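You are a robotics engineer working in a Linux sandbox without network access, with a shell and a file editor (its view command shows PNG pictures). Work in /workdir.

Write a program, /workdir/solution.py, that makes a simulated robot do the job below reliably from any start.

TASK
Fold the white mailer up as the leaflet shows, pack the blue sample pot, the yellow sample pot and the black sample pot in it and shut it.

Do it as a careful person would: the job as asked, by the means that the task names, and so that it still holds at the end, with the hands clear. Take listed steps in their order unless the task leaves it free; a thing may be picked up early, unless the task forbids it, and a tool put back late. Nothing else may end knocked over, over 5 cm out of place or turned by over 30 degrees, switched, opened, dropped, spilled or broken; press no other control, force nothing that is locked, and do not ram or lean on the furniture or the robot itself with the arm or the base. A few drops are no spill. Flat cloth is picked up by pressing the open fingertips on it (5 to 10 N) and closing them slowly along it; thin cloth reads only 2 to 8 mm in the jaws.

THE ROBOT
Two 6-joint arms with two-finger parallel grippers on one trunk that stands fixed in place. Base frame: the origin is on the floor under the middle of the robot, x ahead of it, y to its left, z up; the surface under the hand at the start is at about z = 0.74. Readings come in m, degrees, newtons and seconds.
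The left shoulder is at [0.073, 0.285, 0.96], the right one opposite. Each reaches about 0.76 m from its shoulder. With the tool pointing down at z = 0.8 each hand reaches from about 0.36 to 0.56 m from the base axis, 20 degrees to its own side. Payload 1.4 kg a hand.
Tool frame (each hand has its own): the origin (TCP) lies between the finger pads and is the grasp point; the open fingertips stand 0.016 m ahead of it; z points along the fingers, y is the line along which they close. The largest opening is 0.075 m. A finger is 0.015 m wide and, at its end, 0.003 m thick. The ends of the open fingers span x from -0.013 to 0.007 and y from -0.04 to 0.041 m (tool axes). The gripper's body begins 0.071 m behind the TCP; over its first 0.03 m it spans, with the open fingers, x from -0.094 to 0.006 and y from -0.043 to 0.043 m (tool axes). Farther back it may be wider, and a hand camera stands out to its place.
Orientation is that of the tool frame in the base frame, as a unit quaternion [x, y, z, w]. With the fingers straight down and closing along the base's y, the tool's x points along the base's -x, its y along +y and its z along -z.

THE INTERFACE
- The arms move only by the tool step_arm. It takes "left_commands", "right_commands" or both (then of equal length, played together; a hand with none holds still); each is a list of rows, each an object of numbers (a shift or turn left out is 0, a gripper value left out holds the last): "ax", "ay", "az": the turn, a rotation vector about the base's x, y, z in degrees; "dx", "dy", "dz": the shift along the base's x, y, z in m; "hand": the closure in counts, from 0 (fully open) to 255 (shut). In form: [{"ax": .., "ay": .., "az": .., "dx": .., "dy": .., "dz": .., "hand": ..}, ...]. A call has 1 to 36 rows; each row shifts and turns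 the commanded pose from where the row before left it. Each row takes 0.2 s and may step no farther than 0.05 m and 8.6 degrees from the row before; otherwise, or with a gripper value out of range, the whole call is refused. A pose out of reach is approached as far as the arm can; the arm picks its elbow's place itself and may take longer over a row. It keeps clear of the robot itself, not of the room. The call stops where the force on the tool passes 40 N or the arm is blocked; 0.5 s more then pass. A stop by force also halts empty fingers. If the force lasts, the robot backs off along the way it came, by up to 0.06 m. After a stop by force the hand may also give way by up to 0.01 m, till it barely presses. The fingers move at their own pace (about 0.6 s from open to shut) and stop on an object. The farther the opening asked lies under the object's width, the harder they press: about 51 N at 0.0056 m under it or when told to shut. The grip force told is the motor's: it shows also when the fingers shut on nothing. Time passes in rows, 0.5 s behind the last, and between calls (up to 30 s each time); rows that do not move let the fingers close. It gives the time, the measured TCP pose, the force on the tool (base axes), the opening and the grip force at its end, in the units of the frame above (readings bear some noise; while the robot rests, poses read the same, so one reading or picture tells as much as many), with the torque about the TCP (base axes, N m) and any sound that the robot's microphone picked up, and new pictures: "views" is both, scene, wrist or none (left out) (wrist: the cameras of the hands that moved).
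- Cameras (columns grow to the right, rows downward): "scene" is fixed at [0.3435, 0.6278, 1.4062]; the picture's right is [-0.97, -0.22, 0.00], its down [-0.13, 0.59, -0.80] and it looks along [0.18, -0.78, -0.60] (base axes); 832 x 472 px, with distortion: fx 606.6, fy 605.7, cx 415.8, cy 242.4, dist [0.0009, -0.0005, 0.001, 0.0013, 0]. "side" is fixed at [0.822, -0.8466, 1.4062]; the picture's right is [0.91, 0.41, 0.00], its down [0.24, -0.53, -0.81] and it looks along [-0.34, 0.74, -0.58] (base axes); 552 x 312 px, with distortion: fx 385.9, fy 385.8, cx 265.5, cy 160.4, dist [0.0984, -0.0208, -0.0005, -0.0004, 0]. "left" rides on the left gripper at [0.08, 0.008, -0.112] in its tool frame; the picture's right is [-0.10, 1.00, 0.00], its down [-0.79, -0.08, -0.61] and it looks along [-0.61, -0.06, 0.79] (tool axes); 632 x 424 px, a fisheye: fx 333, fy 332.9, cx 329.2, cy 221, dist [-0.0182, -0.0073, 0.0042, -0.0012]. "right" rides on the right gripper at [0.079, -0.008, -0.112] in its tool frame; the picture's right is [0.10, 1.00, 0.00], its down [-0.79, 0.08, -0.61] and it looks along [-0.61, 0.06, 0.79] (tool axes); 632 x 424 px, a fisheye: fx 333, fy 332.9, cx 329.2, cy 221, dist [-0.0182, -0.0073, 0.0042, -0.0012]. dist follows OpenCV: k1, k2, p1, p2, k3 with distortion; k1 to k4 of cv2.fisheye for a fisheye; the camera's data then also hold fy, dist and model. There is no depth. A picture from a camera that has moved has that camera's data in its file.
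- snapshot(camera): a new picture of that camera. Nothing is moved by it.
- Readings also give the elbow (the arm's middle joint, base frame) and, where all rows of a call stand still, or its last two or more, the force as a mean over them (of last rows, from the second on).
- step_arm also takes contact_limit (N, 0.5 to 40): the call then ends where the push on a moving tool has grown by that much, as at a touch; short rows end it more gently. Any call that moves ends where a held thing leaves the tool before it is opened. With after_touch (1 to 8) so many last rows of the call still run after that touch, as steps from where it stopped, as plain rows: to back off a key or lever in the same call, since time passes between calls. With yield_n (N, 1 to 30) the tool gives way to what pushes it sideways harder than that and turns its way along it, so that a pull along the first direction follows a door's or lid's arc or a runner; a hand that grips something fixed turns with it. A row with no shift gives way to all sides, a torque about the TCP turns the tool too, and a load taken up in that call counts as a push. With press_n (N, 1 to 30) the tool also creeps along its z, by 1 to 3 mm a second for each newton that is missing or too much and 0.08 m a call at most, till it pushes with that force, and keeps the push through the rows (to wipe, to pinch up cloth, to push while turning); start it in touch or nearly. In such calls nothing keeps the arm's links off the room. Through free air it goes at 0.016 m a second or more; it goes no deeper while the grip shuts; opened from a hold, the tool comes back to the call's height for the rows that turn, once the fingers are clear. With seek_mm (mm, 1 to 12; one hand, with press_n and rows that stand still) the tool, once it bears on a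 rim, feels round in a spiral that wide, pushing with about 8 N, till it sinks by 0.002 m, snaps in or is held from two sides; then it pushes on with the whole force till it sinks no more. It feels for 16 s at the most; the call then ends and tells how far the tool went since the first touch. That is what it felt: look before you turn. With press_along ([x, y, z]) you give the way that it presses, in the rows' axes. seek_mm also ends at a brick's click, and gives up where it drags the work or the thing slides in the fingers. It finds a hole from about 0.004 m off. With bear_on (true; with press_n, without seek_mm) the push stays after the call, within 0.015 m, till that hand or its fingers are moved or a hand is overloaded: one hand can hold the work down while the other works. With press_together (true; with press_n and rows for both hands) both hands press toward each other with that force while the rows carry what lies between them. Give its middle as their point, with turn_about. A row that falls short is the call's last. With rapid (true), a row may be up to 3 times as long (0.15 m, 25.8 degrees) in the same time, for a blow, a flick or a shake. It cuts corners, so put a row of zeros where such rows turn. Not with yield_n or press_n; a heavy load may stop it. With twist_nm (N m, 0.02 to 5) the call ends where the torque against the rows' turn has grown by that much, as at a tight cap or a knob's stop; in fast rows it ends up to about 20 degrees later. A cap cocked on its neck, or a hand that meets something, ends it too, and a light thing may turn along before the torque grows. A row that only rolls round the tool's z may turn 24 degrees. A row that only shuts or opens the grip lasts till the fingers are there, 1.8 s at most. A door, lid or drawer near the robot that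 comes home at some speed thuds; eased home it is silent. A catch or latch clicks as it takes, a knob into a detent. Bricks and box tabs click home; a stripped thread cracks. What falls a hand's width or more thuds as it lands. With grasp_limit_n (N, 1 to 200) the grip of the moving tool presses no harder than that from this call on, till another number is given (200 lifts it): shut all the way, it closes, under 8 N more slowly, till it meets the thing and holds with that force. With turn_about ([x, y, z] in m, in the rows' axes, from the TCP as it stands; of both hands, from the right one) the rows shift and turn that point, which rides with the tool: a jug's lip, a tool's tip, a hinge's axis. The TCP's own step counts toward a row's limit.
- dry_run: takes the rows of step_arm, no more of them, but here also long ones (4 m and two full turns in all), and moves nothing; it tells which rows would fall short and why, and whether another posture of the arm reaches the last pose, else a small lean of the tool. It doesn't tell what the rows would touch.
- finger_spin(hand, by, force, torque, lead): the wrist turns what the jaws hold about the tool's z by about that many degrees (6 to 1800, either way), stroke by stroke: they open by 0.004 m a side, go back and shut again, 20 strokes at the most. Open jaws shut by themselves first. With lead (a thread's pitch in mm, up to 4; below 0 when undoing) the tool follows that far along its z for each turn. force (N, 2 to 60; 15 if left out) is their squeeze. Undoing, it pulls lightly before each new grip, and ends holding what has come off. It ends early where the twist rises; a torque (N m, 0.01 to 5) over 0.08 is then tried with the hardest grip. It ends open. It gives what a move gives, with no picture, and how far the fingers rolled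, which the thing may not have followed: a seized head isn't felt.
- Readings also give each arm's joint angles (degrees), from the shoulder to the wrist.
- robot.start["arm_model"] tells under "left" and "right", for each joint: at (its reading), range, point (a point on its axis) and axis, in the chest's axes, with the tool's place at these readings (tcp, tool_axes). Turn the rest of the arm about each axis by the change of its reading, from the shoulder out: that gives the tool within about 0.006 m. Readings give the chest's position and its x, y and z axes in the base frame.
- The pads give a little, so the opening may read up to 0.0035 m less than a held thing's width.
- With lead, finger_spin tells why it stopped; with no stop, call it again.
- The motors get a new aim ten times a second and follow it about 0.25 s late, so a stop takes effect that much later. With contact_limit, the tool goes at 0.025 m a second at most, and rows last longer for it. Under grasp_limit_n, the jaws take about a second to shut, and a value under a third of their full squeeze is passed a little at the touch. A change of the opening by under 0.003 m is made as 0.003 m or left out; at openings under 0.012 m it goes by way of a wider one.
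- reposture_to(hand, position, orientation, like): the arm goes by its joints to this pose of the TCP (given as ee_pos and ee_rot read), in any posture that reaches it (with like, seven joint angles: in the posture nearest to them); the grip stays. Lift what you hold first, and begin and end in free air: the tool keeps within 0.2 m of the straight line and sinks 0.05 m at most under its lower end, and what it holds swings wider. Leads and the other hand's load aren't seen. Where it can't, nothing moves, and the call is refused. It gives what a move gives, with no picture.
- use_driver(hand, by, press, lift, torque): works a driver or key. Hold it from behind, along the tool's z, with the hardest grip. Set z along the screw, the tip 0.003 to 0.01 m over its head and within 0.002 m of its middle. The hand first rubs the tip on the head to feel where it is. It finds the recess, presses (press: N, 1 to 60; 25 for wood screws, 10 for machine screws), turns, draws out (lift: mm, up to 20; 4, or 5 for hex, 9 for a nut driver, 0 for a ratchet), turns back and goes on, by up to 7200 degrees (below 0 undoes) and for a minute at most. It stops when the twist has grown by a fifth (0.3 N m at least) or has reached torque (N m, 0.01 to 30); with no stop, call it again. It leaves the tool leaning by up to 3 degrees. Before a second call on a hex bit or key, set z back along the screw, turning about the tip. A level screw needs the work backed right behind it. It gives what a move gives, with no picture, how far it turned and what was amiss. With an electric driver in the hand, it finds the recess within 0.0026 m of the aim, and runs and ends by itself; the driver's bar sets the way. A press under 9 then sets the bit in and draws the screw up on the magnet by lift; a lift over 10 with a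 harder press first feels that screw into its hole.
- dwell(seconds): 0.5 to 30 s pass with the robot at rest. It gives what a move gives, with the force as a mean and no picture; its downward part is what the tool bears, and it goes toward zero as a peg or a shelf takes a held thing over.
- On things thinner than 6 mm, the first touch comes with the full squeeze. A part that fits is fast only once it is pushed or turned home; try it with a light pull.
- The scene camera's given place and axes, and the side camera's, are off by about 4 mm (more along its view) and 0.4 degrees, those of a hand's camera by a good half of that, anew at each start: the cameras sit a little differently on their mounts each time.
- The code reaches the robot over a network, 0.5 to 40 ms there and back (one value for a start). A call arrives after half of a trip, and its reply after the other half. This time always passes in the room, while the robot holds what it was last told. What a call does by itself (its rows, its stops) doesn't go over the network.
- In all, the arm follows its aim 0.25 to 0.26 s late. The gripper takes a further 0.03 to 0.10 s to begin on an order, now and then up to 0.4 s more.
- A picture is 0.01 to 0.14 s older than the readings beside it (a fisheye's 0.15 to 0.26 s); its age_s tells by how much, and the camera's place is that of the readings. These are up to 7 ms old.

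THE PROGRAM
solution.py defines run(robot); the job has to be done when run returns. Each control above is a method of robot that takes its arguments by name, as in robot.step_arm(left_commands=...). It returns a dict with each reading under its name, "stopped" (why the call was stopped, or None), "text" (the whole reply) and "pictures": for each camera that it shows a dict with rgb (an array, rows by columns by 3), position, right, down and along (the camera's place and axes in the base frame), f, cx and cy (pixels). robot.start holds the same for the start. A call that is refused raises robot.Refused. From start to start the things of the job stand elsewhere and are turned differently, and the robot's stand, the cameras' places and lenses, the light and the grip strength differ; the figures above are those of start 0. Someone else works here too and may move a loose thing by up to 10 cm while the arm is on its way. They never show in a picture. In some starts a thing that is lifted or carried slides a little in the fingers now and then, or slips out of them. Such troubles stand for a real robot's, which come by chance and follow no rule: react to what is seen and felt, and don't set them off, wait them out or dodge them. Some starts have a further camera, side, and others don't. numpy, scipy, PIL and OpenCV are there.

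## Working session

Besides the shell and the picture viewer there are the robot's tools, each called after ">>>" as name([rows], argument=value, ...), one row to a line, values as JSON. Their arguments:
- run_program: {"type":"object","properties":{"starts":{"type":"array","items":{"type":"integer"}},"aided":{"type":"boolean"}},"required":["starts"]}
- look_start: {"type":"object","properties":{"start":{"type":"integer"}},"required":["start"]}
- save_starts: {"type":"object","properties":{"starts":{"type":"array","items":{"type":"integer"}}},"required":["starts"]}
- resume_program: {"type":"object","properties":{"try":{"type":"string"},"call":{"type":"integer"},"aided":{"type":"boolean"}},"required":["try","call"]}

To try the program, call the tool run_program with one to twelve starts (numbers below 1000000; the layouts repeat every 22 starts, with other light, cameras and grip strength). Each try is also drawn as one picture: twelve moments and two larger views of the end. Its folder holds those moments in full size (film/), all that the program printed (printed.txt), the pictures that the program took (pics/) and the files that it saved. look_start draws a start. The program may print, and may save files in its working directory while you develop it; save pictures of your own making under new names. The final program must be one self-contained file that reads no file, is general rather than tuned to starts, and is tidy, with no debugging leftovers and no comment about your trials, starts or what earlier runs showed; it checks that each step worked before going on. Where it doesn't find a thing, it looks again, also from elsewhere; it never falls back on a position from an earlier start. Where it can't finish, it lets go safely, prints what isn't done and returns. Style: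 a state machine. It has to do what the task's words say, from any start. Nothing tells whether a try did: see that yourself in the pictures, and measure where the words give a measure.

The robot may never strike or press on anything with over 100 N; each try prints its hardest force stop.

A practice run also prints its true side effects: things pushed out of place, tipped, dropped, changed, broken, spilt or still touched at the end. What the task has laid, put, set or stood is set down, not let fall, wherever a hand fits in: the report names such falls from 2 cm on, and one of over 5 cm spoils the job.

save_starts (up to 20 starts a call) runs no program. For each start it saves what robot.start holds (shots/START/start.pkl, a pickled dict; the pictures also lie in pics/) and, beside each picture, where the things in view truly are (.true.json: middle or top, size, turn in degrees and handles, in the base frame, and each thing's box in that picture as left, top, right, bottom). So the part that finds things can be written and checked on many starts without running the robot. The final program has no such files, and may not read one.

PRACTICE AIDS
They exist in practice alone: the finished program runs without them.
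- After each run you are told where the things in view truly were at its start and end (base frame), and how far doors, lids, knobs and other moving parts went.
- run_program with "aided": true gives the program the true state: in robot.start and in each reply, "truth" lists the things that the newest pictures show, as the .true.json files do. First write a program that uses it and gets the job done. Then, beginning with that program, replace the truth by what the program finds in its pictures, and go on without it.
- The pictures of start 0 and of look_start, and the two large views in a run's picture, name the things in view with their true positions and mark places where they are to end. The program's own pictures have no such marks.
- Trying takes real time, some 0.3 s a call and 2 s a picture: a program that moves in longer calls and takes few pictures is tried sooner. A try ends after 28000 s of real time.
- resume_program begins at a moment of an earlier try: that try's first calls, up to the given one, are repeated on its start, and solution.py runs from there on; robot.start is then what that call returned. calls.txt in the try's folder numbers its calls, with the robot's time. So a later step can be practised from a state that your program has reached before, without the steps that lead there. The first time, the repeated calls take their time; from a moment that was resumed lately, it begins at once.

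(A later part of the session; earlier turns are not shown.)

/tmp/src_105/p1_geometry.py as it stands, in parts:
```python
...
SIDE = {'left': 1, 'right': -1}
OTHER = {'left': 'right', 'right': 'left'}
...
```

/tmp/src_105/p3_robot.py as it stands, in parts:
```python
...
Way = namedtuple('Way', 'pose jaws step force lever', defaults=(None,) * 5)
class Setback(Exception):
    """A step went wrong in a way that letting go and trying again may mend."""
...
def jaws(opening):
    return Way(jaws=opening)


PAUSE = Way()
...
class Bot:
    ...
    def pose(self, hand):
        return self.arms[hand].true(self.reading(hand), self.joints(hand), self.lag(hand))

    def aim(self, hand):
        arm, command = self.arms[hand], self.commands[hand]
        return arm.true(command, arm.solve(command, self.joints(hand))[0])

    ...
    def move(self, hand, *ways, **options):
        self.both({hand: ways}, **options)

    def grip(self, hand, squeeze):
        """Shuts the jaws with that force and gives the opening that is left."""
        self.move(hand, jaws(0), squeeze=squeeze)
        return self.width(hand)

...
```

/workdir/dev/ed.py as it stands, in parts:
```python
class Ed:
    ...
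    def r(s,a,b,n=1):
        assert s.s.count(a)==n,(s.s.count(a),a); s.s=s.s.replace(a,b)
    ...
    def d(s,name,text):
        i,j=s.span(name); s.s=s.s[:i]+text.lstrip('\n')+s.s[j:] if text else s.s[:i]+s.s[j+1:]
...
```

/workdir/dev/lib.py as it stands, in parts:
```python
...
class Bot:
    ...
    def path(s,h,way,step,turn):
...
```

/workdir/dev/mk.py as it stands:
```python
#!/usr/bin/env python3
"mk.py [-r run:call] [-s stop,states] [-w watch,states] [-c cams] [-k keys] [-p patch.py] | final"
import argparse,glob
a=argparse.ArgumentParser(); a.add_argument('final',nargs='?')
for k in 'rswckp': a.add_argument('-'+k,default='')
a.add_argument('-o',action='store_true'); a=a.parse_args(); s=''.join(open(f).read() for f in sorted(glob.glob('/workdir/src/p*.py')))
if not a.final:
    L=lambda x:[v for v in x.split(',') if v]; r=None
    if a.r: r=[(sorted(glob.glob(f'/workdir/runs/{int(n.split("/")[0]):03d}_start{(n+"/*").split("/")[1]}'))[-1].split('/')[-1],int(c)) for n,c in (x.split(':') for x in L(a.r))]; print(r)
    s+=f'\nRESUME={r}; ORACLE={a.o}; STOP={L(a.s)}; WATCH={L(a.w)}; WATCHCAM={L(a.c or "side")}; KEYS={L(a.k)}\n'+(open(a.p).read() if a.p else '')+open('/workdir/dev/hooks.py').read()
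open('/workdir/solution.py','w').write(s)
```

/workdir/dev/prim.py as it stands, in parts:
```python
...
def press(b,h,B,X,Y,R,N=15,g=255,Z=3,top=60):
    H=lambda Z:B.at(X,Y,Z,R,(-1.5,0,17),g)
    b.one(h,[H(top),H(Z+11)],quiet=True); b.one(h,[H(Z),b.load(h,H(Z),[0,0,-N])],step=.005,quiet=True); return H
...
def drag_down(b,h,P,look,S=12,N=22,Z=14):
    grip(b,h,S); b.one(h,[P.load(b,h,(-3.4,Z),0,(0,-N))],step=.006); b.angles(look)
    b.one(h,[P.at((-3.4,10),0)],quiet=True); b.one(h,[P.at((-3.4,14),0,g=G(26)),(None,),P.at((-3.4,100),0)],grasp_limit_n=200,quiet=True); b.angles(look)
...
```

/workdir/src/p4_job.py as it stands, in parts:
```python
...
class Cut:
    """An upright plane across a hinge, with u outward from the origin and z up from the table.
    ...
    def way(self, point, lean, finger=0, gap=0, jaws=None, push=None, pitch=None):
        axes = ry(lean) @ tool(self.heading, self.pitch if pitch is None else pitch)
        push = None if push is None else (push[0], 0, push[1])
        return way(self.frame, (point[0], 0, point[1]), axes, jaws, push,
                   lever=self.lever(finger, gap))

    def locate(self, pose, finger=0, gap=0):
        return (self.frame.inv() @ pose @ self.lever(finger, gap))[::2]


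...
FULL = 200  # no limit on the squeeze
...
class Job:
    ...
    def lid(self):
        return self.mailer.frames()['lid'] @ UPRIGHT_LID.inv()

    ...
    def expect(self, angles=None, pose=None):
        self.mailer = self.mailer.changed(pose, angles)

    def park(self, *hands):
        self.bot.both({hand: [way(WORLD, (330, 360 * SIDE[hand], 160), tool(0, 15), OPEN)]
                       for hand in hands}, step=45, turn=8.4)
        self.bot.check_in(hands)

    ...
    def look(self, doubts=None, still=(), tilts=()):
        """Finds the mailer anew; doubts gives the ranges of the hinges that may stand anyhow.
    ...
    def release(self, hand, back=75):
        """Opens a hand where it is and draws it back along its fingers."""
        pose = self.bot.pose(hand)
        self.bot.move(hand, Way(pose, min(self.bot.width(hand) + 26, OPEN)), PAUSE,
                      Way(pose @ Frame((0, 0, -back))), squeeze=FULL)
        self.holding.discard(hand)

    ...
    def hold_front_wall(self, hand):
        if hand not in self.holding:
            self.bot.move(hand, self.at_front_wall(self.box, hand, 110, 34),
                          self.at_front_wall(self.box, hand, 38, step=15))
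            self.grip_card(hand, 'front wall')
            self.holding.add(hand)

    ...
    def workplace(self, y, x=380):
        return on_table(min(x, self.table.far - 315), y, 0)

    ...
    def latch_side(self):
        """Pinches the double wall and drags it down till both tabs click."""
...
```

```bash
cd /workdir; python3 - <<'EOF'
import sys; sys.path.insert(0,'dev'); from ed import Ed
with Ed('p4_job') as e:
    e.r('''        self.bot.clicks = 0
        cut = Cut(self.box, (-24''','''        cut = Cut(self.box, (-24''')
    e.d('latch_side','''    def latch_side(self):
        """Drags the inner wall down till its tabs click, and frees both hands."""
        hand = self.hand
        if self.holding:
            self.drag_down(hand)
            if self.bot.clicks < 2:
                raise Setback('the tabs did not click home')
            self.park(hand)
            self.release(OTHER[hand])
        if self.bot.clicks < 2:
            return 'roll_side'
        angles = {hand + ' outer wall': 90, hand + ' wall top': 85, hand + ' inner wall': 95,
                  hand + ' front ear': 90, hand + ' back ear': 90,
                  'front wall': 90, 'back wall': 90}
        self.expect(angles)
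        self.fast |= angles.keys()
        self.latched.append(hand)
        self.hand, self.bot.clicks = OTHER[hand], 0
        return 'roll_side' if len(self.latched) < 2 else 'pack_pots'
''')
    e.r('''    def held_lid(self, hand):''','''    def drag_down(self, hand):
        """Pinches the double wall and drags it down, with one squeeze after another."""
        cut = Cut(self.box, (-24, 93.2 * SIDE[hand]), 90 * SIDE[hand], 0, 20)
        hold = Way(self.bot.aim(OTHER[hand]))
        for squeeze in (11, 14, 8, 18, 6):
            self.bot.grip(hand, squeeze)
            u, z = cut.locate(self.bot.pose(hand))
            try:
                # Rocking makes the outer pad slip, so that the inner one draws the tabs down.
                self.bot.move(hand, *[
                    cut.way((u, z - drop), 0, push=(0, -press), pitch=pitch) for drop, press, pitch
                    in ((5, 10, 20), (8, 15, 13), (10, 16, 21), (11, 16, 14))], step=5, turn=3)
            except Setback:
                # The fingertips have met the floor, and the stop has ended the other hand's press.
                self.bot.move(OTHER[hand], hold, step=10)
            self.bot.move(hand, cut.way((u, cut.locate(self.bot.pose(hand))[1] + 4), 0))
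            if self.bot.clicks >= 2:
                break
            self.bot.move(hand, jaws(14), PAUSE, cut.way((u, 28), 0), squeeze=FULL)
        self.bot.move(hand, jaws(26), PAUSE, cut.way((u, 110), 0), squeeze=FULL)

    def held_lid(self, hand):''')
    e.r('''        hand, m, box = self.first, -SIDE[self.first], self.box
        goal = self.workplace(-75''','''        if self.visits['face_mailer', self.hand] > 1:
            self.look()
        hand, m, box = self.first, -SIDE[self.first], self.box
        goal = self.workplace(-75''')
    e.r('''        self.expect(pose=goal)
        self.look()
        return 'face_mailer'
''','''        self.expect(pose=goal)
        return 'face_mailer'
''')
    e.r('''else self.workplace(90 * m)
        self.hold_front_wall(holder)
''','''else self.workplace(90 * m)
        if not self.holding:
            self.look()
            self.hold_front_wall(holder)
''')
    e.r('''reach its lid."""
        box, hand''','''reach its lid."""
        self.look()
        box, hand''')
EOF
cat dev/ed.py; grep -n "def latch_side" -B3 -A24 src/p4_job.py; python3 dev/mk.py -r 111/97:305 -s pack_pots
```

```text
class Ed:
    def __init__(s,f='p4_job'): s.f=f'/workdir/src/{f}.py'; s.s=open(s.f).read()
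    def __enter__(s): return s
    def __exit__(s,t,*a):
        if t is None: open(s.f,'w').write(s.s)
    def r(s,a,b,n=1):
        assert s.s.count(a)==n,(s.s.count(a),a); s.s=s.s.replace(a,b)
    def span(s,name):
        import re
        m=re.search(rf'^( *)def {name}\(',s.s,re.M); i=m.start(); ind=len(m[1])
        e=re.search(rf'\n\n+ {{0,{ind}}}[^ \n]',s.s[i:]); return i,(i+e.start()+1 if e else len(s.s))
    def d(s,name,text):
        i,j=s.span(name); s.s=s.s[:i]+text.lstrip('\n')+s.s[j:] if text else s.s[:i]+s.s[j+1:]
    def before(s,name,text):
        i,j=s.span(name); s.s=s.s[:i]+text.lstrip('\n')+'\n'+s.s[i:]
    def between(s,a,b,text):
        assert s.s.count(a)==1,(s.s.count(a),a); i=s.s.index(a); j=s.s.index(b,i); s.s=s.s[:i]+text+s.s[j:]
849-            (4, 8, 30), (2, 12, 24), (2.5, 18, 16))], PAUSE, step=6)
850-        return 'latch_side'
851-
852:    def latch_side(self):
853-        """Drags the inner wall down till its tabs click, and frees both hands."""
854-        hand = self.hand
855-        if self.holding:
856-            self.drag_down(hand)
857-            if self.bot.clicks < 2:
858-                raise Setback('the tabs did not click home')
859-            self.park(hand)
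860-            self.release(OTHER[hand])
861-        if self.bot.clicks < 2:
862-            return 'roll_side'
863-        angles = {hand + ' outer wall': 90, hand + ' wall top': 85, hand + ' inner wall': 95,
864-                  hand + ' front ear': 90, hand + ' back ear': 90,
865-                  'front wall': 90, 'back wall': 90}
866-        self.expect(angles)
867-        self.fast |= angles.keys()
868-        self.latched.append(hand)
869-        self.hand, self.bot.clicks = OTHER[hand], 0
870-        return 'roll_side' if len(self.latched) < 2 else 'pack_pots'
871-
872-    def pack_pots(self):
873-        """Puts the next pot in."""
874-        self.find_packed()
875-        if len(self.packed) == len(POTS):
876-            return 'take_lid'
[('111_start97', 305)]
```

```bash
cd /workdir; python3 - <<'EOF'
import sys; sys.path.insert(0,'dev'); from ed import Ed
with Ed('p4_job') as e:
    e.r("# The fingertips have met the floor, and the stop has ended the other hand's press.","# A stop by force does no harm here, but it ends the other hand's press too.")
EOF
python3 dev/mk.py -r 111/97:314 -s pack_pots
```

```text
[('111_start97', 314)]
```

>>> resume_program(try="111_start97", call=314, aided=true)

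```text
start 97: the program ran to its end; ended at 633 s after 36 calls; force stops 1, the hardest at 40 N; side effects: none; picture: runs/113_start97/film.png
truly, at the start (base frame, m): white mailer middle [0.367, -0.077, 0.741], turned -57.0 degrees; blue sample pot middle [0.37, 0.309, 0.752], turned -81.0 degrees; white mailer inside top [0.37, -0.074, 0.743], turned -57.0 degrees; yellow sample pot middle [0.583, -0.261, 0.752], turned -25.0 degrees; black sample pot middle [0.548, -0.378, 0.752], turned 2.0 degrees; white mailer left outer wall middle [0.298, 0.028, 0.741], turned to 0.0 degrees (shut 90.0, open 0.0); white mailer left wall top middle [0.279, 0.057, 0.741], turned to 0.0 degrees (shut 90.0, open 0.0); white mailer left inner wall middle [0.26, 0.086, 0.741], turned to 0.0 degrees (shut 90.0, open 0.0); white mailer left front ear middle [0.226, -0.029, 0.741], turned to -0.0 degrees (shut 90.0, open 0.0); white mailer left back ear middle [0.379, 0.072, 0.741], turned to 0.0 degrees (shut 90.0, open 0.0); white mailer front wall middle [0.29, -0.128, 0.741], turned to 0.0 degrees (shut 90.0, open 0.0); white mailer back wall middle [0.445, -0.025, 0.741], turned to -0.0 degrees (shut 90.0, open 0.0); white mailer left lid wing middle [0.464, 0.113, 0.741], turned to 0.0 degrees (shut 90.0, open 0.0); white mailer lid middle [0.521, 0.025, 0.741], turned to -0.0 degrees (shut 90.0, open 0.0); white mailer right front ear middle [0.355, -0.225, 0.741], turned to -0.0 degrees (shut 90.0, open 0.0); white mailer right outer wall middle [0.436, -0.181, 0.741], turned to 0.0 degrees (shut 90.0, open 0.0)
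truly, at the end (base frame, m): white mailer middle [0.397, -0.01, 0.741], turned -89.0 degrees; blue sample pot middle [0.587, 0.382, 0.752], turned -77.0 degrees; white mailer inside top [0.401, -0.01, 0.743], turned -89.0 degrees; yellow sample pot middle [0.578, -0.452, 0.752], turned -45.0 degrees; black sample pot middle [0.548, -0.378, 0.752], turned 2.0 degrees; white mailer right wall top middle [0.399, -0.101, 0.805], turned to 82.4 degrees (shut 90.0, open 0.0); white mailer right front ear middle [0.364, -0.101, 0.772], turned to 89.5 degrees (shut 90.0, open 0.0); white mailer right inner wall middle [0.399, -0.097, 0.774], turned to 96.9 degrees (shut 90.0, open 0.0); white mailer right outer wall middle [0.399, -0.104, 0.773], turned to 89.6 degrees (shut 90.0, open 0.0); white mailer right back ear middle [0.433, -0.1, 0.772], turned to 89.5 degrees (shut 90.0, open 0.0); white mailer right lid wing middle [0.462, -0.115, 0.865], turned to 1.2 degrees (shut 90.0, open 0.0); white mailer front wall middle [0.335, -0.011, 0.773], turned to 89.0 degrees (shut 90.0, open 0.0); white mailer lid middle [0.461, -0.009, 0.864], turned to -0.0 degrees (shut 90.0, open 0.0); white mailer back wall middle [0.46, -0.009, 0.773], turned to 89.0 degrees (shut 90.0, open 0.0); white mailer tuck flap middle [0.463, -0.009, 0.952], turned to 0.1 degrees (shut 90.0, open 0.0); white mailer left wall top middle [0.396, 0.08, 0.805], turned to 81.3 degrees (shut 90.0, open 0.0)
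truly, parts that move: white mailer left outer wall turns from 90 (shut) to 0 (open) degrees: 0 at the start, 0 to 90.4 on the way, 89.6 at the end; white mailer left wall top turns from 90 (shut) to 0 (open) degrees: 0 at the start, 0 to 98.2 on the way, 81.3 at the end; white mailer left inner wall turns from 90 (shut) to 0 (open) degrees: 0 at the start, 0 to 109.4 on the way, 98 at the end; white mailer left front ear turns from 90 (shut) to 0 (open) degrees: -0 at the start, -0 to 90 on the way, 89.5 at the end; white mailer left back ear turns from 90 (shut) to 0 (open) degrees: 0 at the start, 0 to 90.3 on the way, 89.5 at the end; white mailer front wall turns from 90 (shut) to 0 (open) degrees: 0 at the start, 0 to 89 on the way, 89 at the end; white mailer back wall turns from 90 (shut) to 0 (open) degrees: -0 at the start, -0.1 to 89 on the way, 89 at the end; white mailer left lid wing turns from 90 (shut) to 0 (open) degrees: 0 at the start, 0 to 1.2 on the way, 1.1 at the end
#350 t=633 real=109 == pack_pots right #350 t=633 real=109 end
```

```bash
cd /workdir; cut -c1-170 runs/113_start97/log.txt | head -40
```

```text
resume ('111_start97', 314) 0.0
#314 t=0 real=0 == latch_side right
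   #315 r(-23 -82 12) o(-0 20 0.6) e(1 4 -6) F(0 -1 -3) w12.5 g7
   #316 r(-25 -88 1) o(-1 13 -1.3) e(31 17 31) F(-3 -1 18) w9.2 g8
   #317 r(-24 -85 2) o(-1 19 -0.3) e(-1 -2 -3) F(-0 -1 1) w9.2 g9
   #318 r(-24 -84 22) o(-0 20 -0.2) e(-0 -1 -5) F(0 -1 -1) w14.3 g0
   #319 r(-24 -85 22) o(-0 20 -0.4) e(-0 -2 -5) F(1 -1 -0) w9.2 g13
   #320 r(-25 -87 4) o(-1 14 -1.3) e(32 19 23) F(-3 -1 15) w9.0 g13 ! heard: click, click
   #321 r(-23 -84 4) o(-1 20 0.2) e(1 0 -4) F(6 3 -0) w9.2 g13
   #322 r(-23 -87 106) o(-0 20 -0.0) e(0 -2 -4) F(1 0 -2) w26.2 g0
   #323 r(-58 -354 160) o(1 15 -0.5) e(1 -0 0) F(-3 2 -2) w74.8 g0
   #324 l(-23 103 82) o(-5 42 -0.3) e(-0 2 -0) F(2 -3 -2) w28.2 g0
#324 t=586 real=35 == roll_side left
   #325 l(-88 148 188) o(-59 28 -0.2) e(-2 1 -2) F(-1 0 0) w74.8 r(-86 -149 187) o(60 28 0.0) e(-2 -1 -3) F(5 1 1) w74.8
  #327 look (392 2 0) moved(0 8 1) sup 0.83 err[-1.7  0.1  0.3] fw 88/0 bw 90/0 lbe 88/0 rbe 90/0
   #328 r(24 -89 26) o(-0 42 -0.8) e(-1 -0 -2) F(-2 0 1) w34.8
   #329 r(27 -88 27) o(0 42 -0.1) e(2 1 -1) F(4 3 -1) w8.8
   #330 r(25 -89 27) o(1 42 -0.7) e(38 21 32) F(-5 -4 12) w8.8
   #331 l(-83 149 191) o(-60 28 -0.0) e(1 1 1) F(1 -1 0) w74.8
  #333 look (393 2 1) moved(1 1 0) sup 0.79 err[-2.3  1.3  0.1] bw 90/88 low 37/36 row 90/90
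   #334 l(-23 184 61) o(0 20 -40.1) e(1 3 3) F(2 2 3) w0.0
   #335 l(-25 75 99) o(0 20 -29.8) e(-1 5 1) F(4 -0 -0) w0.0
   #336 l(-25 85 55) o(0 20 -0.5) e(9 -14 17) F(-2 0 6) w60.3
   #337 l(-25 82 49) o(-0 20 -1.2) e(6 -13 16) F(-2 0 6) w44.2
   #338 l(-24 78 10) o(0 20 -1.2) e(8 -7 10) F(1 -1 3) w37.4
   #339 l(-24 85 14) o(1 20 -0.5) e(0 -3 -4) F(1 -3 -4) w17.4
#339 t=612 real=79 == latch_side left
   #340 l(-24 86 14) o(1 20 -0.2) e(-0 -1 -4) F(2 -2 -3) w15.0 g9
   #341 l(-24 87 2) o(1 16 0.4) e(32 -21 34) F(1 1 0) w11.7 g8 ! stopped in row 13 (left hand): the force on the tool passed its limit 
   #342 r(25 -91 26) o(0 42 -1.1) e(39 20 31) F(-4 -4 12) w8.8 g37
   #343 l(-26 86 3) o(0 19 -0.4) e(-2 0 -3) F(5 -2 -2) w9.2 g10
   #344 l(-27 88 24) o(0 19 -0.1) e(-3 2 -4) F(3 -3 -2) w14.1 g0
   #345 l(-27 87 24) o(-0 19 -0.1) e(-3 2 -4) F(2 -1 1) w9.2 g14
   #346 l(-30 89 7) o(0 13 0.8) e(27 -20 29) F(-2 -1 16) w9.2 g14 ! heard: click, click
   #347 l(-27 86 9) o(-0 19 -0.7) e(-3 -1 -2) F(5 -3 1) w9.2 g14
   #348 l(-28 89 106) o(0 18 -0.5) e(-4 2 -4) F(-0 -0 -1) w26.2 g0
   #349 l(-66 361 157) o(-0 14 0.6) e(-7 1 -3) F(-2 -1 -3) w74.8 g0
   #350 r(-24 -90 80) o(1 41 -1.0) e(0 1 -2) F(4 2 -3) w34.8 g0
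#350 t=633 real=109 == pack_pots right
#350 t=633 real=109 end
```

```bash
cd /workdir; rm -rf /tmp/src_114; cp -r src /tmp/src_114; python3 dev/mk.py -w shut_lid -c scene -k l,tf,lW,rW; awk 'length>100{print FILENAME": "FNR}' src/*.py; python3 -m pyflakes solution.py 2>&1 | head
```

```text
python3.13: No module named pyflakes
```

>>> run_program(starts=[99,100,101,102,103,104,105,106,107,108,109,119], aided=true)

```text
start 99: the program ran to its end; ended at 913 s after 494 calls; force stops 0; side effects: none; picture: runs/114_start99/film.png
truly, at the start (base frame, m): white mailer middle [0.419, -0.021, 0.741], turned 11.0 degrees; blue sample pot middle [0.412, 0.362, 0.752], turned -56.0 degrees; white mailer inside top [0.418, -0.017, 0.743], turned 11.0 degrees; yellow sample pot middle [0.439, -0.28, 0.752], turned 80.0 degrees; black sample pot middle [0.346, -0.315, 0.752], turned -11.0 degrees; white mailer left back ear middle [0.286, 0.046, 0.741], turned to 0.0 degrees (shut 90.0, open 0.0); white mailer left lid wing middle [0.279, 0.14, 0.741], turned to 0.0 degrees (shut 90.0, open 0.0); white mailer left front ear middle [0.322, -0.134, 0.741], turned to -0.0 degrees (shut 90.0, open 0.0); white mailer left outer wall middle [0.296, -0.045, 0.741], turned to 0.0 degrees (shut 90.0, open 0.0); white mailer left wall top middle [0.262, -0.052, 0.741], turned to 0.0 degrees (shut 90.0, open 0.0); white mailer left inner wall middle [0.229, -0.059, 0.741], turned to 0.0 degrees (shut 90.0, open 0.0); white mailer back wall middle [0.401, 0.07, 0.741], turned to -0.0 degrees (shut 90.0, open 0.0); white mailer lid middle [0.383, 0.16, 0.741], turned to -0.0 degrees (shut 90.0, open 0.0); white mailer front wall middle [0.437, -0.112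, 0.741], turned to 0.0 degrees (shut 90.0, open 0.0); white mailer tuck flap middle [0.366, 0.246, 0.741], turned to -0.0 degrees (shut 90.0, open 0.0); white mailer right lid wing middle [0.486, 0.181, 0.741], turned to 0.0 degrees (shut 90.0, open 0.0)
truly, at the end (base frame, m): white mailer middle [0.456, 0.047, 0.741], turned -80.0 degrees; blue sample pot middle [0.472, 0.077, 0.755], turned -53.0 degrees; white mailer inside top [0.46, 0.048, 0.743], turned -80.0 degrees; yellow sample pot middle [0.484, 0.024, 0.755], turned 82.0 degrees; black sample pot middle [0.433, 0.045, 0.755], turned 5.0 degrees; white mailer left wall top middle [0.439, 0.136, 0.805], turned to 81.6 degrees (shut 90.0, open 0.0); white mailer left front ear middle [0.406, 0.13, 0.772], turned to 89.5 degrees (shut 90.0, open 0.0); white mailer left outer wall middle [0.439, 0.139, 0.773], turned to 89.6 degrees (shut 90.0, open 0.0); white mailer left inner wall middle [0.44, 0.132, 0.774], turned to 97.7 degrees (shut 90.0, open 0.0); white mailer left lid wing middle [0.442, 0.123, 0.779], turned to 103.2 degrees (shut 90.0, open 0.0); white mailer left back ear middle [0.472, 0.142, 0.771], turned to 89.6 degrees (shut 90.0, open 0.0); white mailer lid middle [0.456, 0.047, 0.802], turned to 91.1 degrees (shut 90.0, open 0.0); white mailer front wall middle [0.395, 0.036, 0.773], turned to 89.2 degrees (shut 90.0, open 0.0); white mailer tuck flap middle [0.398, 0.037, 0.772], turned to 88.5 degrees (shut 90.0, open 0.0); white mailer right front ear middle [0.438, -0.048, 0.772], turned to 89.6 degrees (shut 90.0, open 0.0); white mailer right wall top middle [0.472, -0.042, 0.805], turned to 78.6 degrees (shut 90.0, open 0.0)
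truly, parts that move: white mailer left back ear turns from 90 (shut) to 0 (open) degrees: 0 at the start, 0 to 154.5 on the way, 89.6 at the end; white mailer left lid wing turns from 90 (shut) to 0 (open) degrees: 0 at the start, 0 to 172 on the way, 103.2 at the end; white mailer left front ear turns from 90 (shut) to 0 (open) degrees: -0 at the start, -6.8 to 150.2 on the way, 89.5 at the end; white mailer left outer wall turns from 90 (shut) to 0 (open) degrees: 0 at the start, 0 to 90.4 on the way, 89.6 at the end; white mailer left wall top turns from 90 (shut) to 0 (open) degrees: 0 at the start, 0 to 98.2 on the way, 81.6 at the end; white mailer left inner wall turns from 90 (shut) to 0 (open) degrees: 0 at the start, 0 to 110.9 on the way, 97.7 at the end; white mailer back wall turns from 90 (shut) to 0 (open) degrees: -0 at the start, -0.2 to 91.2 on the way, 91.2 at the end; white mailer lid turns from 90 (shut) to 0 (open) degrees: -0 at the start, -1.8 to 91.1 on the way, 91.1 at the end
DONE #494 t=913 real=1443 end

start 100: the program ran to its end; ended at 911 s after 506 calls; force stops 0; side effects: none; picture: runs/114_start100/film.png
truly, at the start (base frame, m): white mailer middle [0.444, 0.037, 0.741], turned -73.0 degrees; blue sample pot middle [0.575, 0.356, 0.752], turned 16.0 degrees; white mailer inside top [0.447, 0.038, 0.743], turned -73.0 degrees; yellow sample pot middle [0.63, -0.191, 0.752], turned -87.0 degrees; black sample pot middle [0.718, -0.178, 0.752], turned 21.0 degrees; white mailer left front ear middle [0.322, 0.124, 0.741], turned to -0.0 degrees (shut 90.0, open 0.0); white mailer left wall top middle [0.398, 0.191, 0.741], turned to 0.0 degrees (shut 90.0, open 0.0); white mailer left outer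 wall middle [0.408, 0.157, 0.741], turned to 0.0 degrees (shut 90.0, open 0.0); white mailer left inner wall middle [0.388, 0.223, 0.741], turned to 0.0 degrees (shut 90.0, open 0.0); white mailer right front ear middle [0.389, -0.101, 0.741], turned to -0.0 degrees (shut 90.0, open 0.0); white mailer front wall middle [0.355, 0.011, 0.741], turned to 0.0 degrees (shut 90.0, open 0.0); white mailer left back ear middle [0.498, 0.176, 0.741], turned to 0.0 degrees (shut 90.0, open 0.0); white mailer right outer wall middle [0.479, -0.083, 0.741], turned to 0.0 degrees (shut 90.0, open 0.0); white mailer right wall top middle [0.489, -0.116, 0.741], turned to 0.0 degrees (shut 90.0, open 0.0); white mailer right inner wall middle [0.499, -0.149, 0.741], turned to 0.0 degrees (shut 90.0, open 0.0); white mailer back wall middle [0.533, 0.064, 0.741], turned to -0.0 degrees (shut 90.0, open 0.0)
truly, at the end (base frame, m): white mailer middle [0.448, 0.035, 0.741], turned -82.0 degrees; blue sample pot middle [0.461, 0.067, 0.755], turned 21.0 degrees; white mailer inside top [0.452, 0.036, 0.743], turned -82.0 degrees; yellow sample pot middle [0.469, 0.009, 0.755], turned -96.0 degrees; black sample pot middle [0.419, 0.029, 0.755], turned 18.0 degrees; white mailer left wall top middle [0.435, 0.124, 0.805], turned to 80.9 degrees (shut 90.0, open 0.0); white mailer left front ear middle [0.401, 0.119, 0.772], turned to 89.5 degrees (shut 90.0, open 0.0); white mailer left outer wall middle [0.435, 0.127, 0.773], turned to 89.6 degrees (shut 90.0, open 0.0); white mailer left inner wall middle [0.436, 0.12, 0.775], turned to 98.4 degrees (shut 90.0, open 0.0); white mailer left lid wing middle [0.437, 0.111, 0.779], turned to 103.2 degrees (shut 90.0, open 0.0); white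 mailer left back ear middle [0.468, 0.129, 0.771], turned to 89.6 degrees (shut 90.0, open 0.0); white mailer lid middle [0.449, 0.035, 0.802], turned to 91.1 degrees (shut 90.0, open 0.0); white mailer right front ear middle [0.427, -0.059, 0.772], turned to 89.6 degrees (shut 90.0, open 0.0); white mailer front wall middle [0.387, 0.026, 0.773], turned to 89.3 degrees (shut 90.0, open 0.0); white mailer tuck flap middle [0.39, 0.026, 0.772], turned to 88.5 degrees (shut 90.0, open 0.0); white mailer right wall top middle [0.461, -0.054, 0.805], turned to 79.9 degrees (shut 90.0, open 0.0)
truly, parts that move: white mailer left front ear turns from 90 (shut) to 0 (open) degrees: -0 at the start, -24.6 to 151.8 on the way, 89.5 at the end; white mailer left wall top turns from 90 (shut) to 0 (open) degrees: 0 at the start, 0 to 98.5 on the way, 80.9 at the end; white mailer left outer wall turns from 90 (shut) to 0 (open) degrees: 0 at the start, -2.1 to 90.4 on the way, 89.6 at the end; white mailer left inner wall turns from 90 (shut) to 0 (open) degrees: 0 at the start, 0 to 107.3 on the way, 98.4 at the end; white mailer right front ear turns from 90 (shut) to 0 (open) degrees: -0 at the start, -24.6 to 147.9 on the way, 89.6 at the end; white mailer front wall turns from 90 (shut) to 0 (open) degrees: 0 at the start, 0 to 146.9 on the way, 89.3 at the end; white mailer left back ear turns from 90 (shut) to 0 (open) degrees: 0 at the start, 0 to 152.6 on the way, 89.6 at the end; white mailer right outer wall turns from 90 (shut) to 0 (open) degrees: 0 at the start, -2.1 to 90.4 on the way, 89.6 at the end
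DONE #506 t=910 real=1434 end

start 101: the program ran to its end; ended at 867 s after 466 calls; force stops 0; side effects: none; picture: runs/114_start101/film.png
truly, at the start (base frame, m): white mailer middle [0.372, -0.089, 0.741], turned -84.0 degrees; blue sample pot middle [0.261, 0.186, 0.752], turned 117.0 degrees; white mailer inside top [0.376, -0.089, 0.743], turned -84.0 degrees; yellow sample pot middle [0.3, -0.402, 0.752], turned 123.0 degrees; black sample pot middle [0.395, -0.406, 0.752], turned 128.0 degrees; white mailer left front ear middle [0.268, 0.018, 0.741], turned to -0.0 degrees (shut 90.0, open 0.0); white mailer left outer wall middle [0.358, 0.035, 0.741], turned to 0.0 degrees (shut 90.0, open 0.0); white mailer front wall middle [0.28, -0.099, 0.741], turned to 0.0 degrees (shut 90.0, open 0.0); white mailer left wall top middle [0.355, 0.07, 0.741], turned to 0.0 degrees (shut 90.0, open 0.0); white mailer left inner wall middle [0.351, 0.104, 0.741], turned to 0.0 degrees (shut 90.0, open 0.0); white mailer left back ear middle [0.45, 0.037, 0.741], turned to 0.0 degrees (shut 90.0, open 0.0); white mailer right front ear middle [0.293, -0.216, 0.741], turned to -0.0 degrees (shut 90.0, open 0.0); white mailer back wall middle [0.464, -0.079, 0.741], turned to -0.0 degrees (shut 90.0, open 0.0); white mailer right inner wall middle [0.392, -0.282, 0.741], turned to 0.0 degrees (shut 90.0, open 0.0); white mailer right wall top middle [0.389, -0.248, 0.741], turned to 0.0 degrees (shut 90.0, open 0.0); white mailer right outer wall middle [0.385, -0.213, 0.741], turned to 0.0 degrees (shut 90.0, open 0.0)
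truly, at the end (base frame, m): white mailer middle [0.451, 0.061, 0.741], turned -83.0 degrees; blue sample pot middle [0.461, 0.091, 0.755], turned -169.0 degrees; white mailer inside top [0.455, 0.061, 0.743], turned -83.0 degrees; yellow sample pot middle [0.474, 0.036, 0.755], turned 157.0 degrees; white mailer left wall top middle [0.439, 0.15, 0.805], turned to 81.5 degrees (shut 90.0, open 0.0); white mailer left front ear middle [0.405, 0.145, 0.772], turned to 89.5 degrees (shut 90.0, open 0.0); white mailer left outer wall middle [0.439, 0.153, 0.773], turned to 89.6 degrees (shut 90.0, open 0.0); white mailer left inner wall middle [0.44, 0.146, 0.774], turned to 97.8 degrees (shut 90.0, open 0.0); white mailer left lid wing middle [0.441, 0.137, 0.779], turned to 103.2 degrees (shut 90.0, open 0.0); white mailer left back ear middle [0.472, 0.154, 0.771], turned to 89.6 degrees (shut 90.0, open 0.0); white mailer lid middle [0.451, 0.061, 0.802], turned to 91.0 degrees (shut 90.0, open 0.0); white mailer front wall middle [0.39, 0.053, 0.773], turned to 89.2 degrees (shut 90.0, open 0.0); white mailer tuck flap middle [0.393, 0.053, 0.772], turned to 88.6 degrees (shut 90.0, open 0.0); white mailer right front ear middle [0.428, -0.033, 0.772], turned to 89.5 degrees (shut 90.0, open 0.0); white mailer right wall top middle [0.463, -0.029, 0.805], turned to 81.0 degrees (shut 90.0, open 0.0); white mailer right outer wall middle [0.463, -0.032, 0.773], turned to 89.6 degrees (shut 90.0, open 0.0)
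truly, parts that move: white mailer left front ear turns from 90 (shut) to 0 (open) degrees: -0 at the start, -27.1 to 147 on the way, 89.5 at the end; white mailer left outer wall turns from 90 (shut) to 0 (open) degrees: 0 at the start, -0.1 to 90.4 on the way, 89.6 at the end; white mailer front wall turns from 90 (shut) to 0 (open) degrees: 0 at the start, 0 to 147.7 on the way, 89.2 at the end; white mailer left wall top turns from 90 (shut) to 0 (open) degrees: 0 at the start, 0 to 98.3 on the way, 81.5 at the end; white mailer left inner wall turns from 90 (shut) to 0 (open) degrees: 0 at the start, 0 to 108.1 on the way, 97.8 at the end; white mailer left back ear turns from 90 (shut) to 0 (open) degrees: 0 at the start, 0 to 153.7 on the way, 89.6 at the end; white mailer right front ear turns from 90 (shut) to 0 (open) degrees: -0 at the start, -27.1 to 149.7 on the way, 89.5 at the end; white mailer back wall turns from 90 (shut) to 0 (open) degrees: -0 at the start, -0.2 to 91.2 on the way, 91.2 at the end
DONE #466 t=867 real=1354 end

start 102: the program ran to its end; ended at 1019 s after 689 calls; force stops 0; side effects: none; picture: runs/114_start102/film.png
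truly, at the start (base frame, m): white mailer middle [0.505, 0.151, 0.741], turned 147.0 degrees; blue sample pot middle [0.425, 0.481, 0.752], turned 77.0 degrees; white mailer inside top [0.503, 0.148, 0.743], turned 147.0 degrees; yellow sample pot middle [0.349, -0.338, 0.752], turned -98.0 degrees; black sample pot middle [0.583, -0.19, 0.752], turned 148.0 degrees; white mailer tuck flap middle [0.356, -0.077, 0.741], turned to -0.0 degrees (shut 90.0, open 0.0); white mailer right back ear middle [0.356, 0.138, 0.741], turned to 0.0 degrees (shut 90.0, open 0.0); white mailer lid middle [0.404, -0.004, 0.741], turned to -0.0 degrees (shut 90.0, open 0.0); white mailer right inner wall middle [0.342, 0.257, 0.741], turned to 0.0 degrees (shut 90.0, open 0.0); white mailer right wall top middle [0.371, 0.238, 0.741], turned to 0.0 degrees (shut 90.0, open 0.0); white mailer right lid wing middle [0.315, 0.053, 0.741], turned to 0.0 degrees (shut 90.0, open 0.0); white mailer right outer wall middle [0.4, 0.219, 0.741], turned to 0.0 degrees (shut 90.0, open 0.0); white mailer left lid wing middle [0.492, -0.062, 0.741], turned to 0.0 degrees (shut 90.0, open 0.0); white mailer back wall middle [0.454, 0.073, 0.741], turned to -0.0 degrees (shut 90.0, open 0.0); white mailer right front ear middle [0.457, 0.292, 0.741], turned to -0.0 degrees (shut 90.0, open 0.0); white mailer left back ear middle [0.553, 0.01, 0.741], turned to 0.0 degrees (shut 90.0, open 0.0)
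truly, at the end (base frame, m): white mailer middle [0.505, 0.151, 0.741], turned 147.0 degrees; blue sample pot middle [0.425, 0.481, 0.752], turned 77.0 degrees; white mailer inside top [0.503, 0.148, 0.743], turned 147.0 degrees; yellow sample pot middle [0.349, -0.338, 0.752], turned -98.0 degrees; black sample pot middle [0.583, -0.19, 0.752], turned 148.0 degrees; white mailer right inner wall middle [0.342, 0.257, 0.741], turned to 0.0 degrees (shut 90.0, open 0.0); white mailer right wall top middle [0.371, 0.238, 0.741], turned to 0.0 degrees (shut 90.0, open 0.0); white mailer right front ear middle [0.457, 0.292, 0.741], turned to -0.0 degrees (shut 90.0, open 0.0); white mailer right outer wall middle [0.4, 0.219, 0.741], turned to 0.0 degrees (shut 90.0, open 0.0); white mailer right back ear middle [0.356, 0.138, 0.741], turned to 0.0 degrees (shut 90.0, open 0.0); white mailer front wall middle [0.555, 0.229, 0.741], turned to 0.0 degrees (shut 90.0, open 0.0); white mailer tuck flap middle [0.356, -0.077, 0.741], turned to -0.0 degrees (shut 90.0, open 0.0); white mailer right lid wing middle [0.315, 0.053, 0.741], turned to 0.0 degrees (shut 90.0, open 0.0); white mailer back wall middle [0.454, 0.073, 0.741], turned to -0.0 degrees (shut 90.0, open 0.0); white mailer left lid wing middle [0.492, -0.062, 0.741], turned to 0.0 degrees (shut 90.0, open 0.0); white mailer lid middle [0.404, -0.004, 0.741], turned to -0.0 degrees (shut 90.0, open 0.0)
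truly, parts that move: white mailer tuck flap turns from 90 (shut) to 0 (open) degrees: -0 at the start, -0 to -0 on the way, -0 at the end; white mailer right back ear turns from 90 (shut) to 0 (open) degrees: 0 at the start, 0 to 0 on the way, 0 at the end; white mailer lid turns from 90 (shut) to 0 (open) degrees: -0 at the start, -0 to -0 on the way, -0 at the end; white mailer right inner wall turns from 90 (shut) to 0 (open) degrees: 0 at the start, 0 to 0 on the way, 0 at the end; white mailer right wall top turns from 90 (shut) to 0 (open) degrees: 0 at the start, 0 to 0 on the way, 0 at the end; white mailer right lid wing turns from 90 (shut) to 0 (open) degrees: 0 at the start, 0 to 0 on the way, 0 at the end; white mailer right outer wall turns from 90 (shut) to 0 (open) degrees: 0 at the start, 0 to 0 on the way, 0 at the end; white mailer left lid wing turns from 90 (shut) to 0 (open) degrees: 0 at the start, 0 to 0 on the way, 0 at the end
  #689 anchor right  #689 t=1019 real=1219 end

start 103: the program ran to its end; ended at 849 s after 464 calls; force stops 0; side effects: none; picture: runs/114_start103/film.png
truly, at the start (base frame, m): white mailer middle [0.462, -0.026, 0.741], turned -42.0 degrees; blue sample pot middle [0.417, 0.255, 0.752], turned 78.0 degrees; white mailer inside top [0.465, -0.023, 0.743], turned -42.0 degrees; yellow sample pot middle [0.507, -0.317, 0.752], turned 128.0 degrees; black sample pot middle [0.338, -0.285, 0.752], turned -110.0 degrees; white mailer left inner wall middle [0.319, 0.104, 0.741], turned to 0.0 degrees (shut 90.0, open 0.0); white mailer left wall top middle [0.344, 0.081, 0.741], turned to 0.0 degrees (shut 90.0, open 0.0); white mailer left outer wall middle [0.37, 0.058, 0.741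], turned to 0.0 degrees (shut 90.0, open 0.0); white mailer front wall middle [0.4, -0.095, 0.741], turned to 0.0 degrees (shut 90.0, open 0.0); white mailer left back ear middle [0.437, 0.121, 0.741], turned to 0.0 degrees (shut 90.0, open 0.0); white mailer left front ear middle [0.314, -0.015, 0.741], turned to -0.0 degrees (shut 90.0, open 0.0); white mailer right front ear middle [0.488, -0.173, 0.741], turned to -0.0 degrees (shut 90.0, open 0.0); white mailer left lid wing middle [0.509, 0.182, 0.741], turned to 0.0 degrees (shut 90.0, open 0.0); white mailer back wall middle [0.525, 0.043, 0.741], turned to -0.0 degrees (shut 90.0, open 0.0); white mailer right outer wall middle [0.555, -0.11, 0.741], turned to 0.0 degrees (shut 90.0, open 0.0); white mailer right wall top middle [0.581, -0.134, 0.741], turned to 0.0 degrees (shut 90.0, open 0.0)
truly, at the end (base frame, m): white mailer middle [0.448, 0.042, 0.741], turned -80.0 degrees; blue sample pot middle [0.461, 0.072, 0.755], turned 95.0 degrees; white mailer inside top [0.452, 0.042, 0.743], turned -80.0 degrees; yellow sample pot middle [0.477, 0.019, 0.755], turned 137.0 degrees; black sample pot middle [0.425, 0.038, 0.755], turned -103.0 degrees; white mailer left wall top middle [0.432, 0.131, 0.805], turned to 80.1 degrees (shut 90.0, open 0.0); white mailer left front ear middle [0.398, 0.125, 0.772], turned to 89.5 degrees (shut 90.0, open 0.0); white mailer left outer wall middle [0.432, 0.134, 0.773], turned to 89.6 degrees (shut 90.0, open 0.0); white mailer left inner wall middle [0.433, 0.127, 0.775], turned to 99.2 degrees (shut 90.0, open 0.0); white mailer left lid wing middle [0.435, 0.117, 0.779], turned to 103.3 degrees (shut 90.0, open 0.0); white mailer left back ear middle [0.465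, 0.136, 0.771], turned to 89.6 degrees (shut 90.0, open 0.0); white mailer lid middle [0.448, 0.042, 0.802], turned to 91.0 degrees (shut 90.0, open 0.0); white mailer front wall middle [0.387, 0.031, 0.773], turned to 89.2 degrees (shut 90.0, open 0.0); white mailer tuck flap middle [0.389, 0.032, 0.772], turned to 88.6 degrees (shut 90.0, open 0.0); white mailer right front ear middle [0.429, -0.053, 0.772], turned to 89.5 degrees (shut 90.0, open 0.0); white mailer right wall top middle [0.463, -0.047, 0.805], turned to 80.5 degrees (shut 90.0, open 0.0)
truly, parts that move: white mailer left inner wall turns from 90 (shut) to 0 (open) degrees: 0 at the start, 0 to 109.8 on the way, 99.2 at the end; white mailer left wall top turns from 90 (shut) to 0 (open) degrees: 0 at the start, -0.1 to 98.2 on the way, 80.1 at the end; white mailer left outer wall turns from 90 (shut) to 0 (open) degrees: 0 at the start, 0 to 90.4 on the way, 89.6 at the end; white mailer front wall turns from 90 (shut) to 0 (open) degrees: 0 at the start, 0 to 146.3 on the way, 89.2 at the end; white mailer left back ear turns from 90 (shut) to 0 (open) degrees: 0 at the start, 0 to 152.7 on the way, 89.6 at the end; white mailer left front ear turns from 90 (shut) to 0 (open) degrees: -0 at the start, -23 to 150.5 on the way, 89.5 at the end; white mailer right front ear turns from 90 (shut) to 0 (open) degrees: -0 at the start, -23 to 149.1 on the way, 89.5 at the end; white mailer left lid wing turns from 90 (shut) to 0 (open) degrees: 0 at the start, 0 to 172 on the way, 103.3 at the end
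DONE #464 t=848 real=1323 end

start 104: the program ran to its end; ended at 820 s after 434 calls; force stops 0; side effects: none; picture: runs/114_start104/film.png
truly, at the start (base frame, m): white mailer middle [0.488, -0.087, 0.741], turned -17.0 degrees; blue sample pot middle [0.256, 0.108, 0.752], turned 177.0 degrees; white mailer inside top [0.489, -0.084, 0.743], turned -17.0 degrees; yellow sample pot middle [0.372, -0.419, 0.752], turned -121.0 degrees; black sample pot middle [0.571, -0.359, 0.752], turned 36.0 degrees; white mailer left inner wall middle [0.303, -0.031, 0.741], turned to 0.0 degrees (shut 90.0, open 0.0); white mailer left wall top middle [0.335, -0.041, 0.741], turned to 0.0 degrees (shut 90.0, open 0.0); white mailer left outer wall middle [0.369, -0.051, 0.741], turned to 0.0 degrees (shut 90.0, open 0.0); white mailer left back ear middle [0.403, 0.035, 0.741], turned to 0.0 degrees (shut 90.0, open 0.0); white mailer left front ear middle [0.349, -0.141, 0.741], turned to -0.0 degrees (shut 90.0, open 0.0); white mailer left lid wing middle [0.441, 0.121, 0.741], turned to 0.0 degrees (shut 90.0, open 0.0); white mailer back wall middle [0.515, 0.002, 0.741], turned to -0.0 degrees (shut 90.0, open 0.0); white mailer front wall middle [0.461, -0.176, 0.741], turned to 0.0 degrees (shut 90.0, open 0.0); white mailer lid middle [0.542, 0.089, 0.741], turned to -0.0 degrees (shut 90.0, open 0.0); white mailer right front ear middle [0.574, -0.209, 0.741], turned to -0.0 degrees (shut 90.0, open 0.0); white mailer tuck flap middle [0.568, 0.173, 0.741], turned to -0.0 degrees (shut 90.0, open 0.0)
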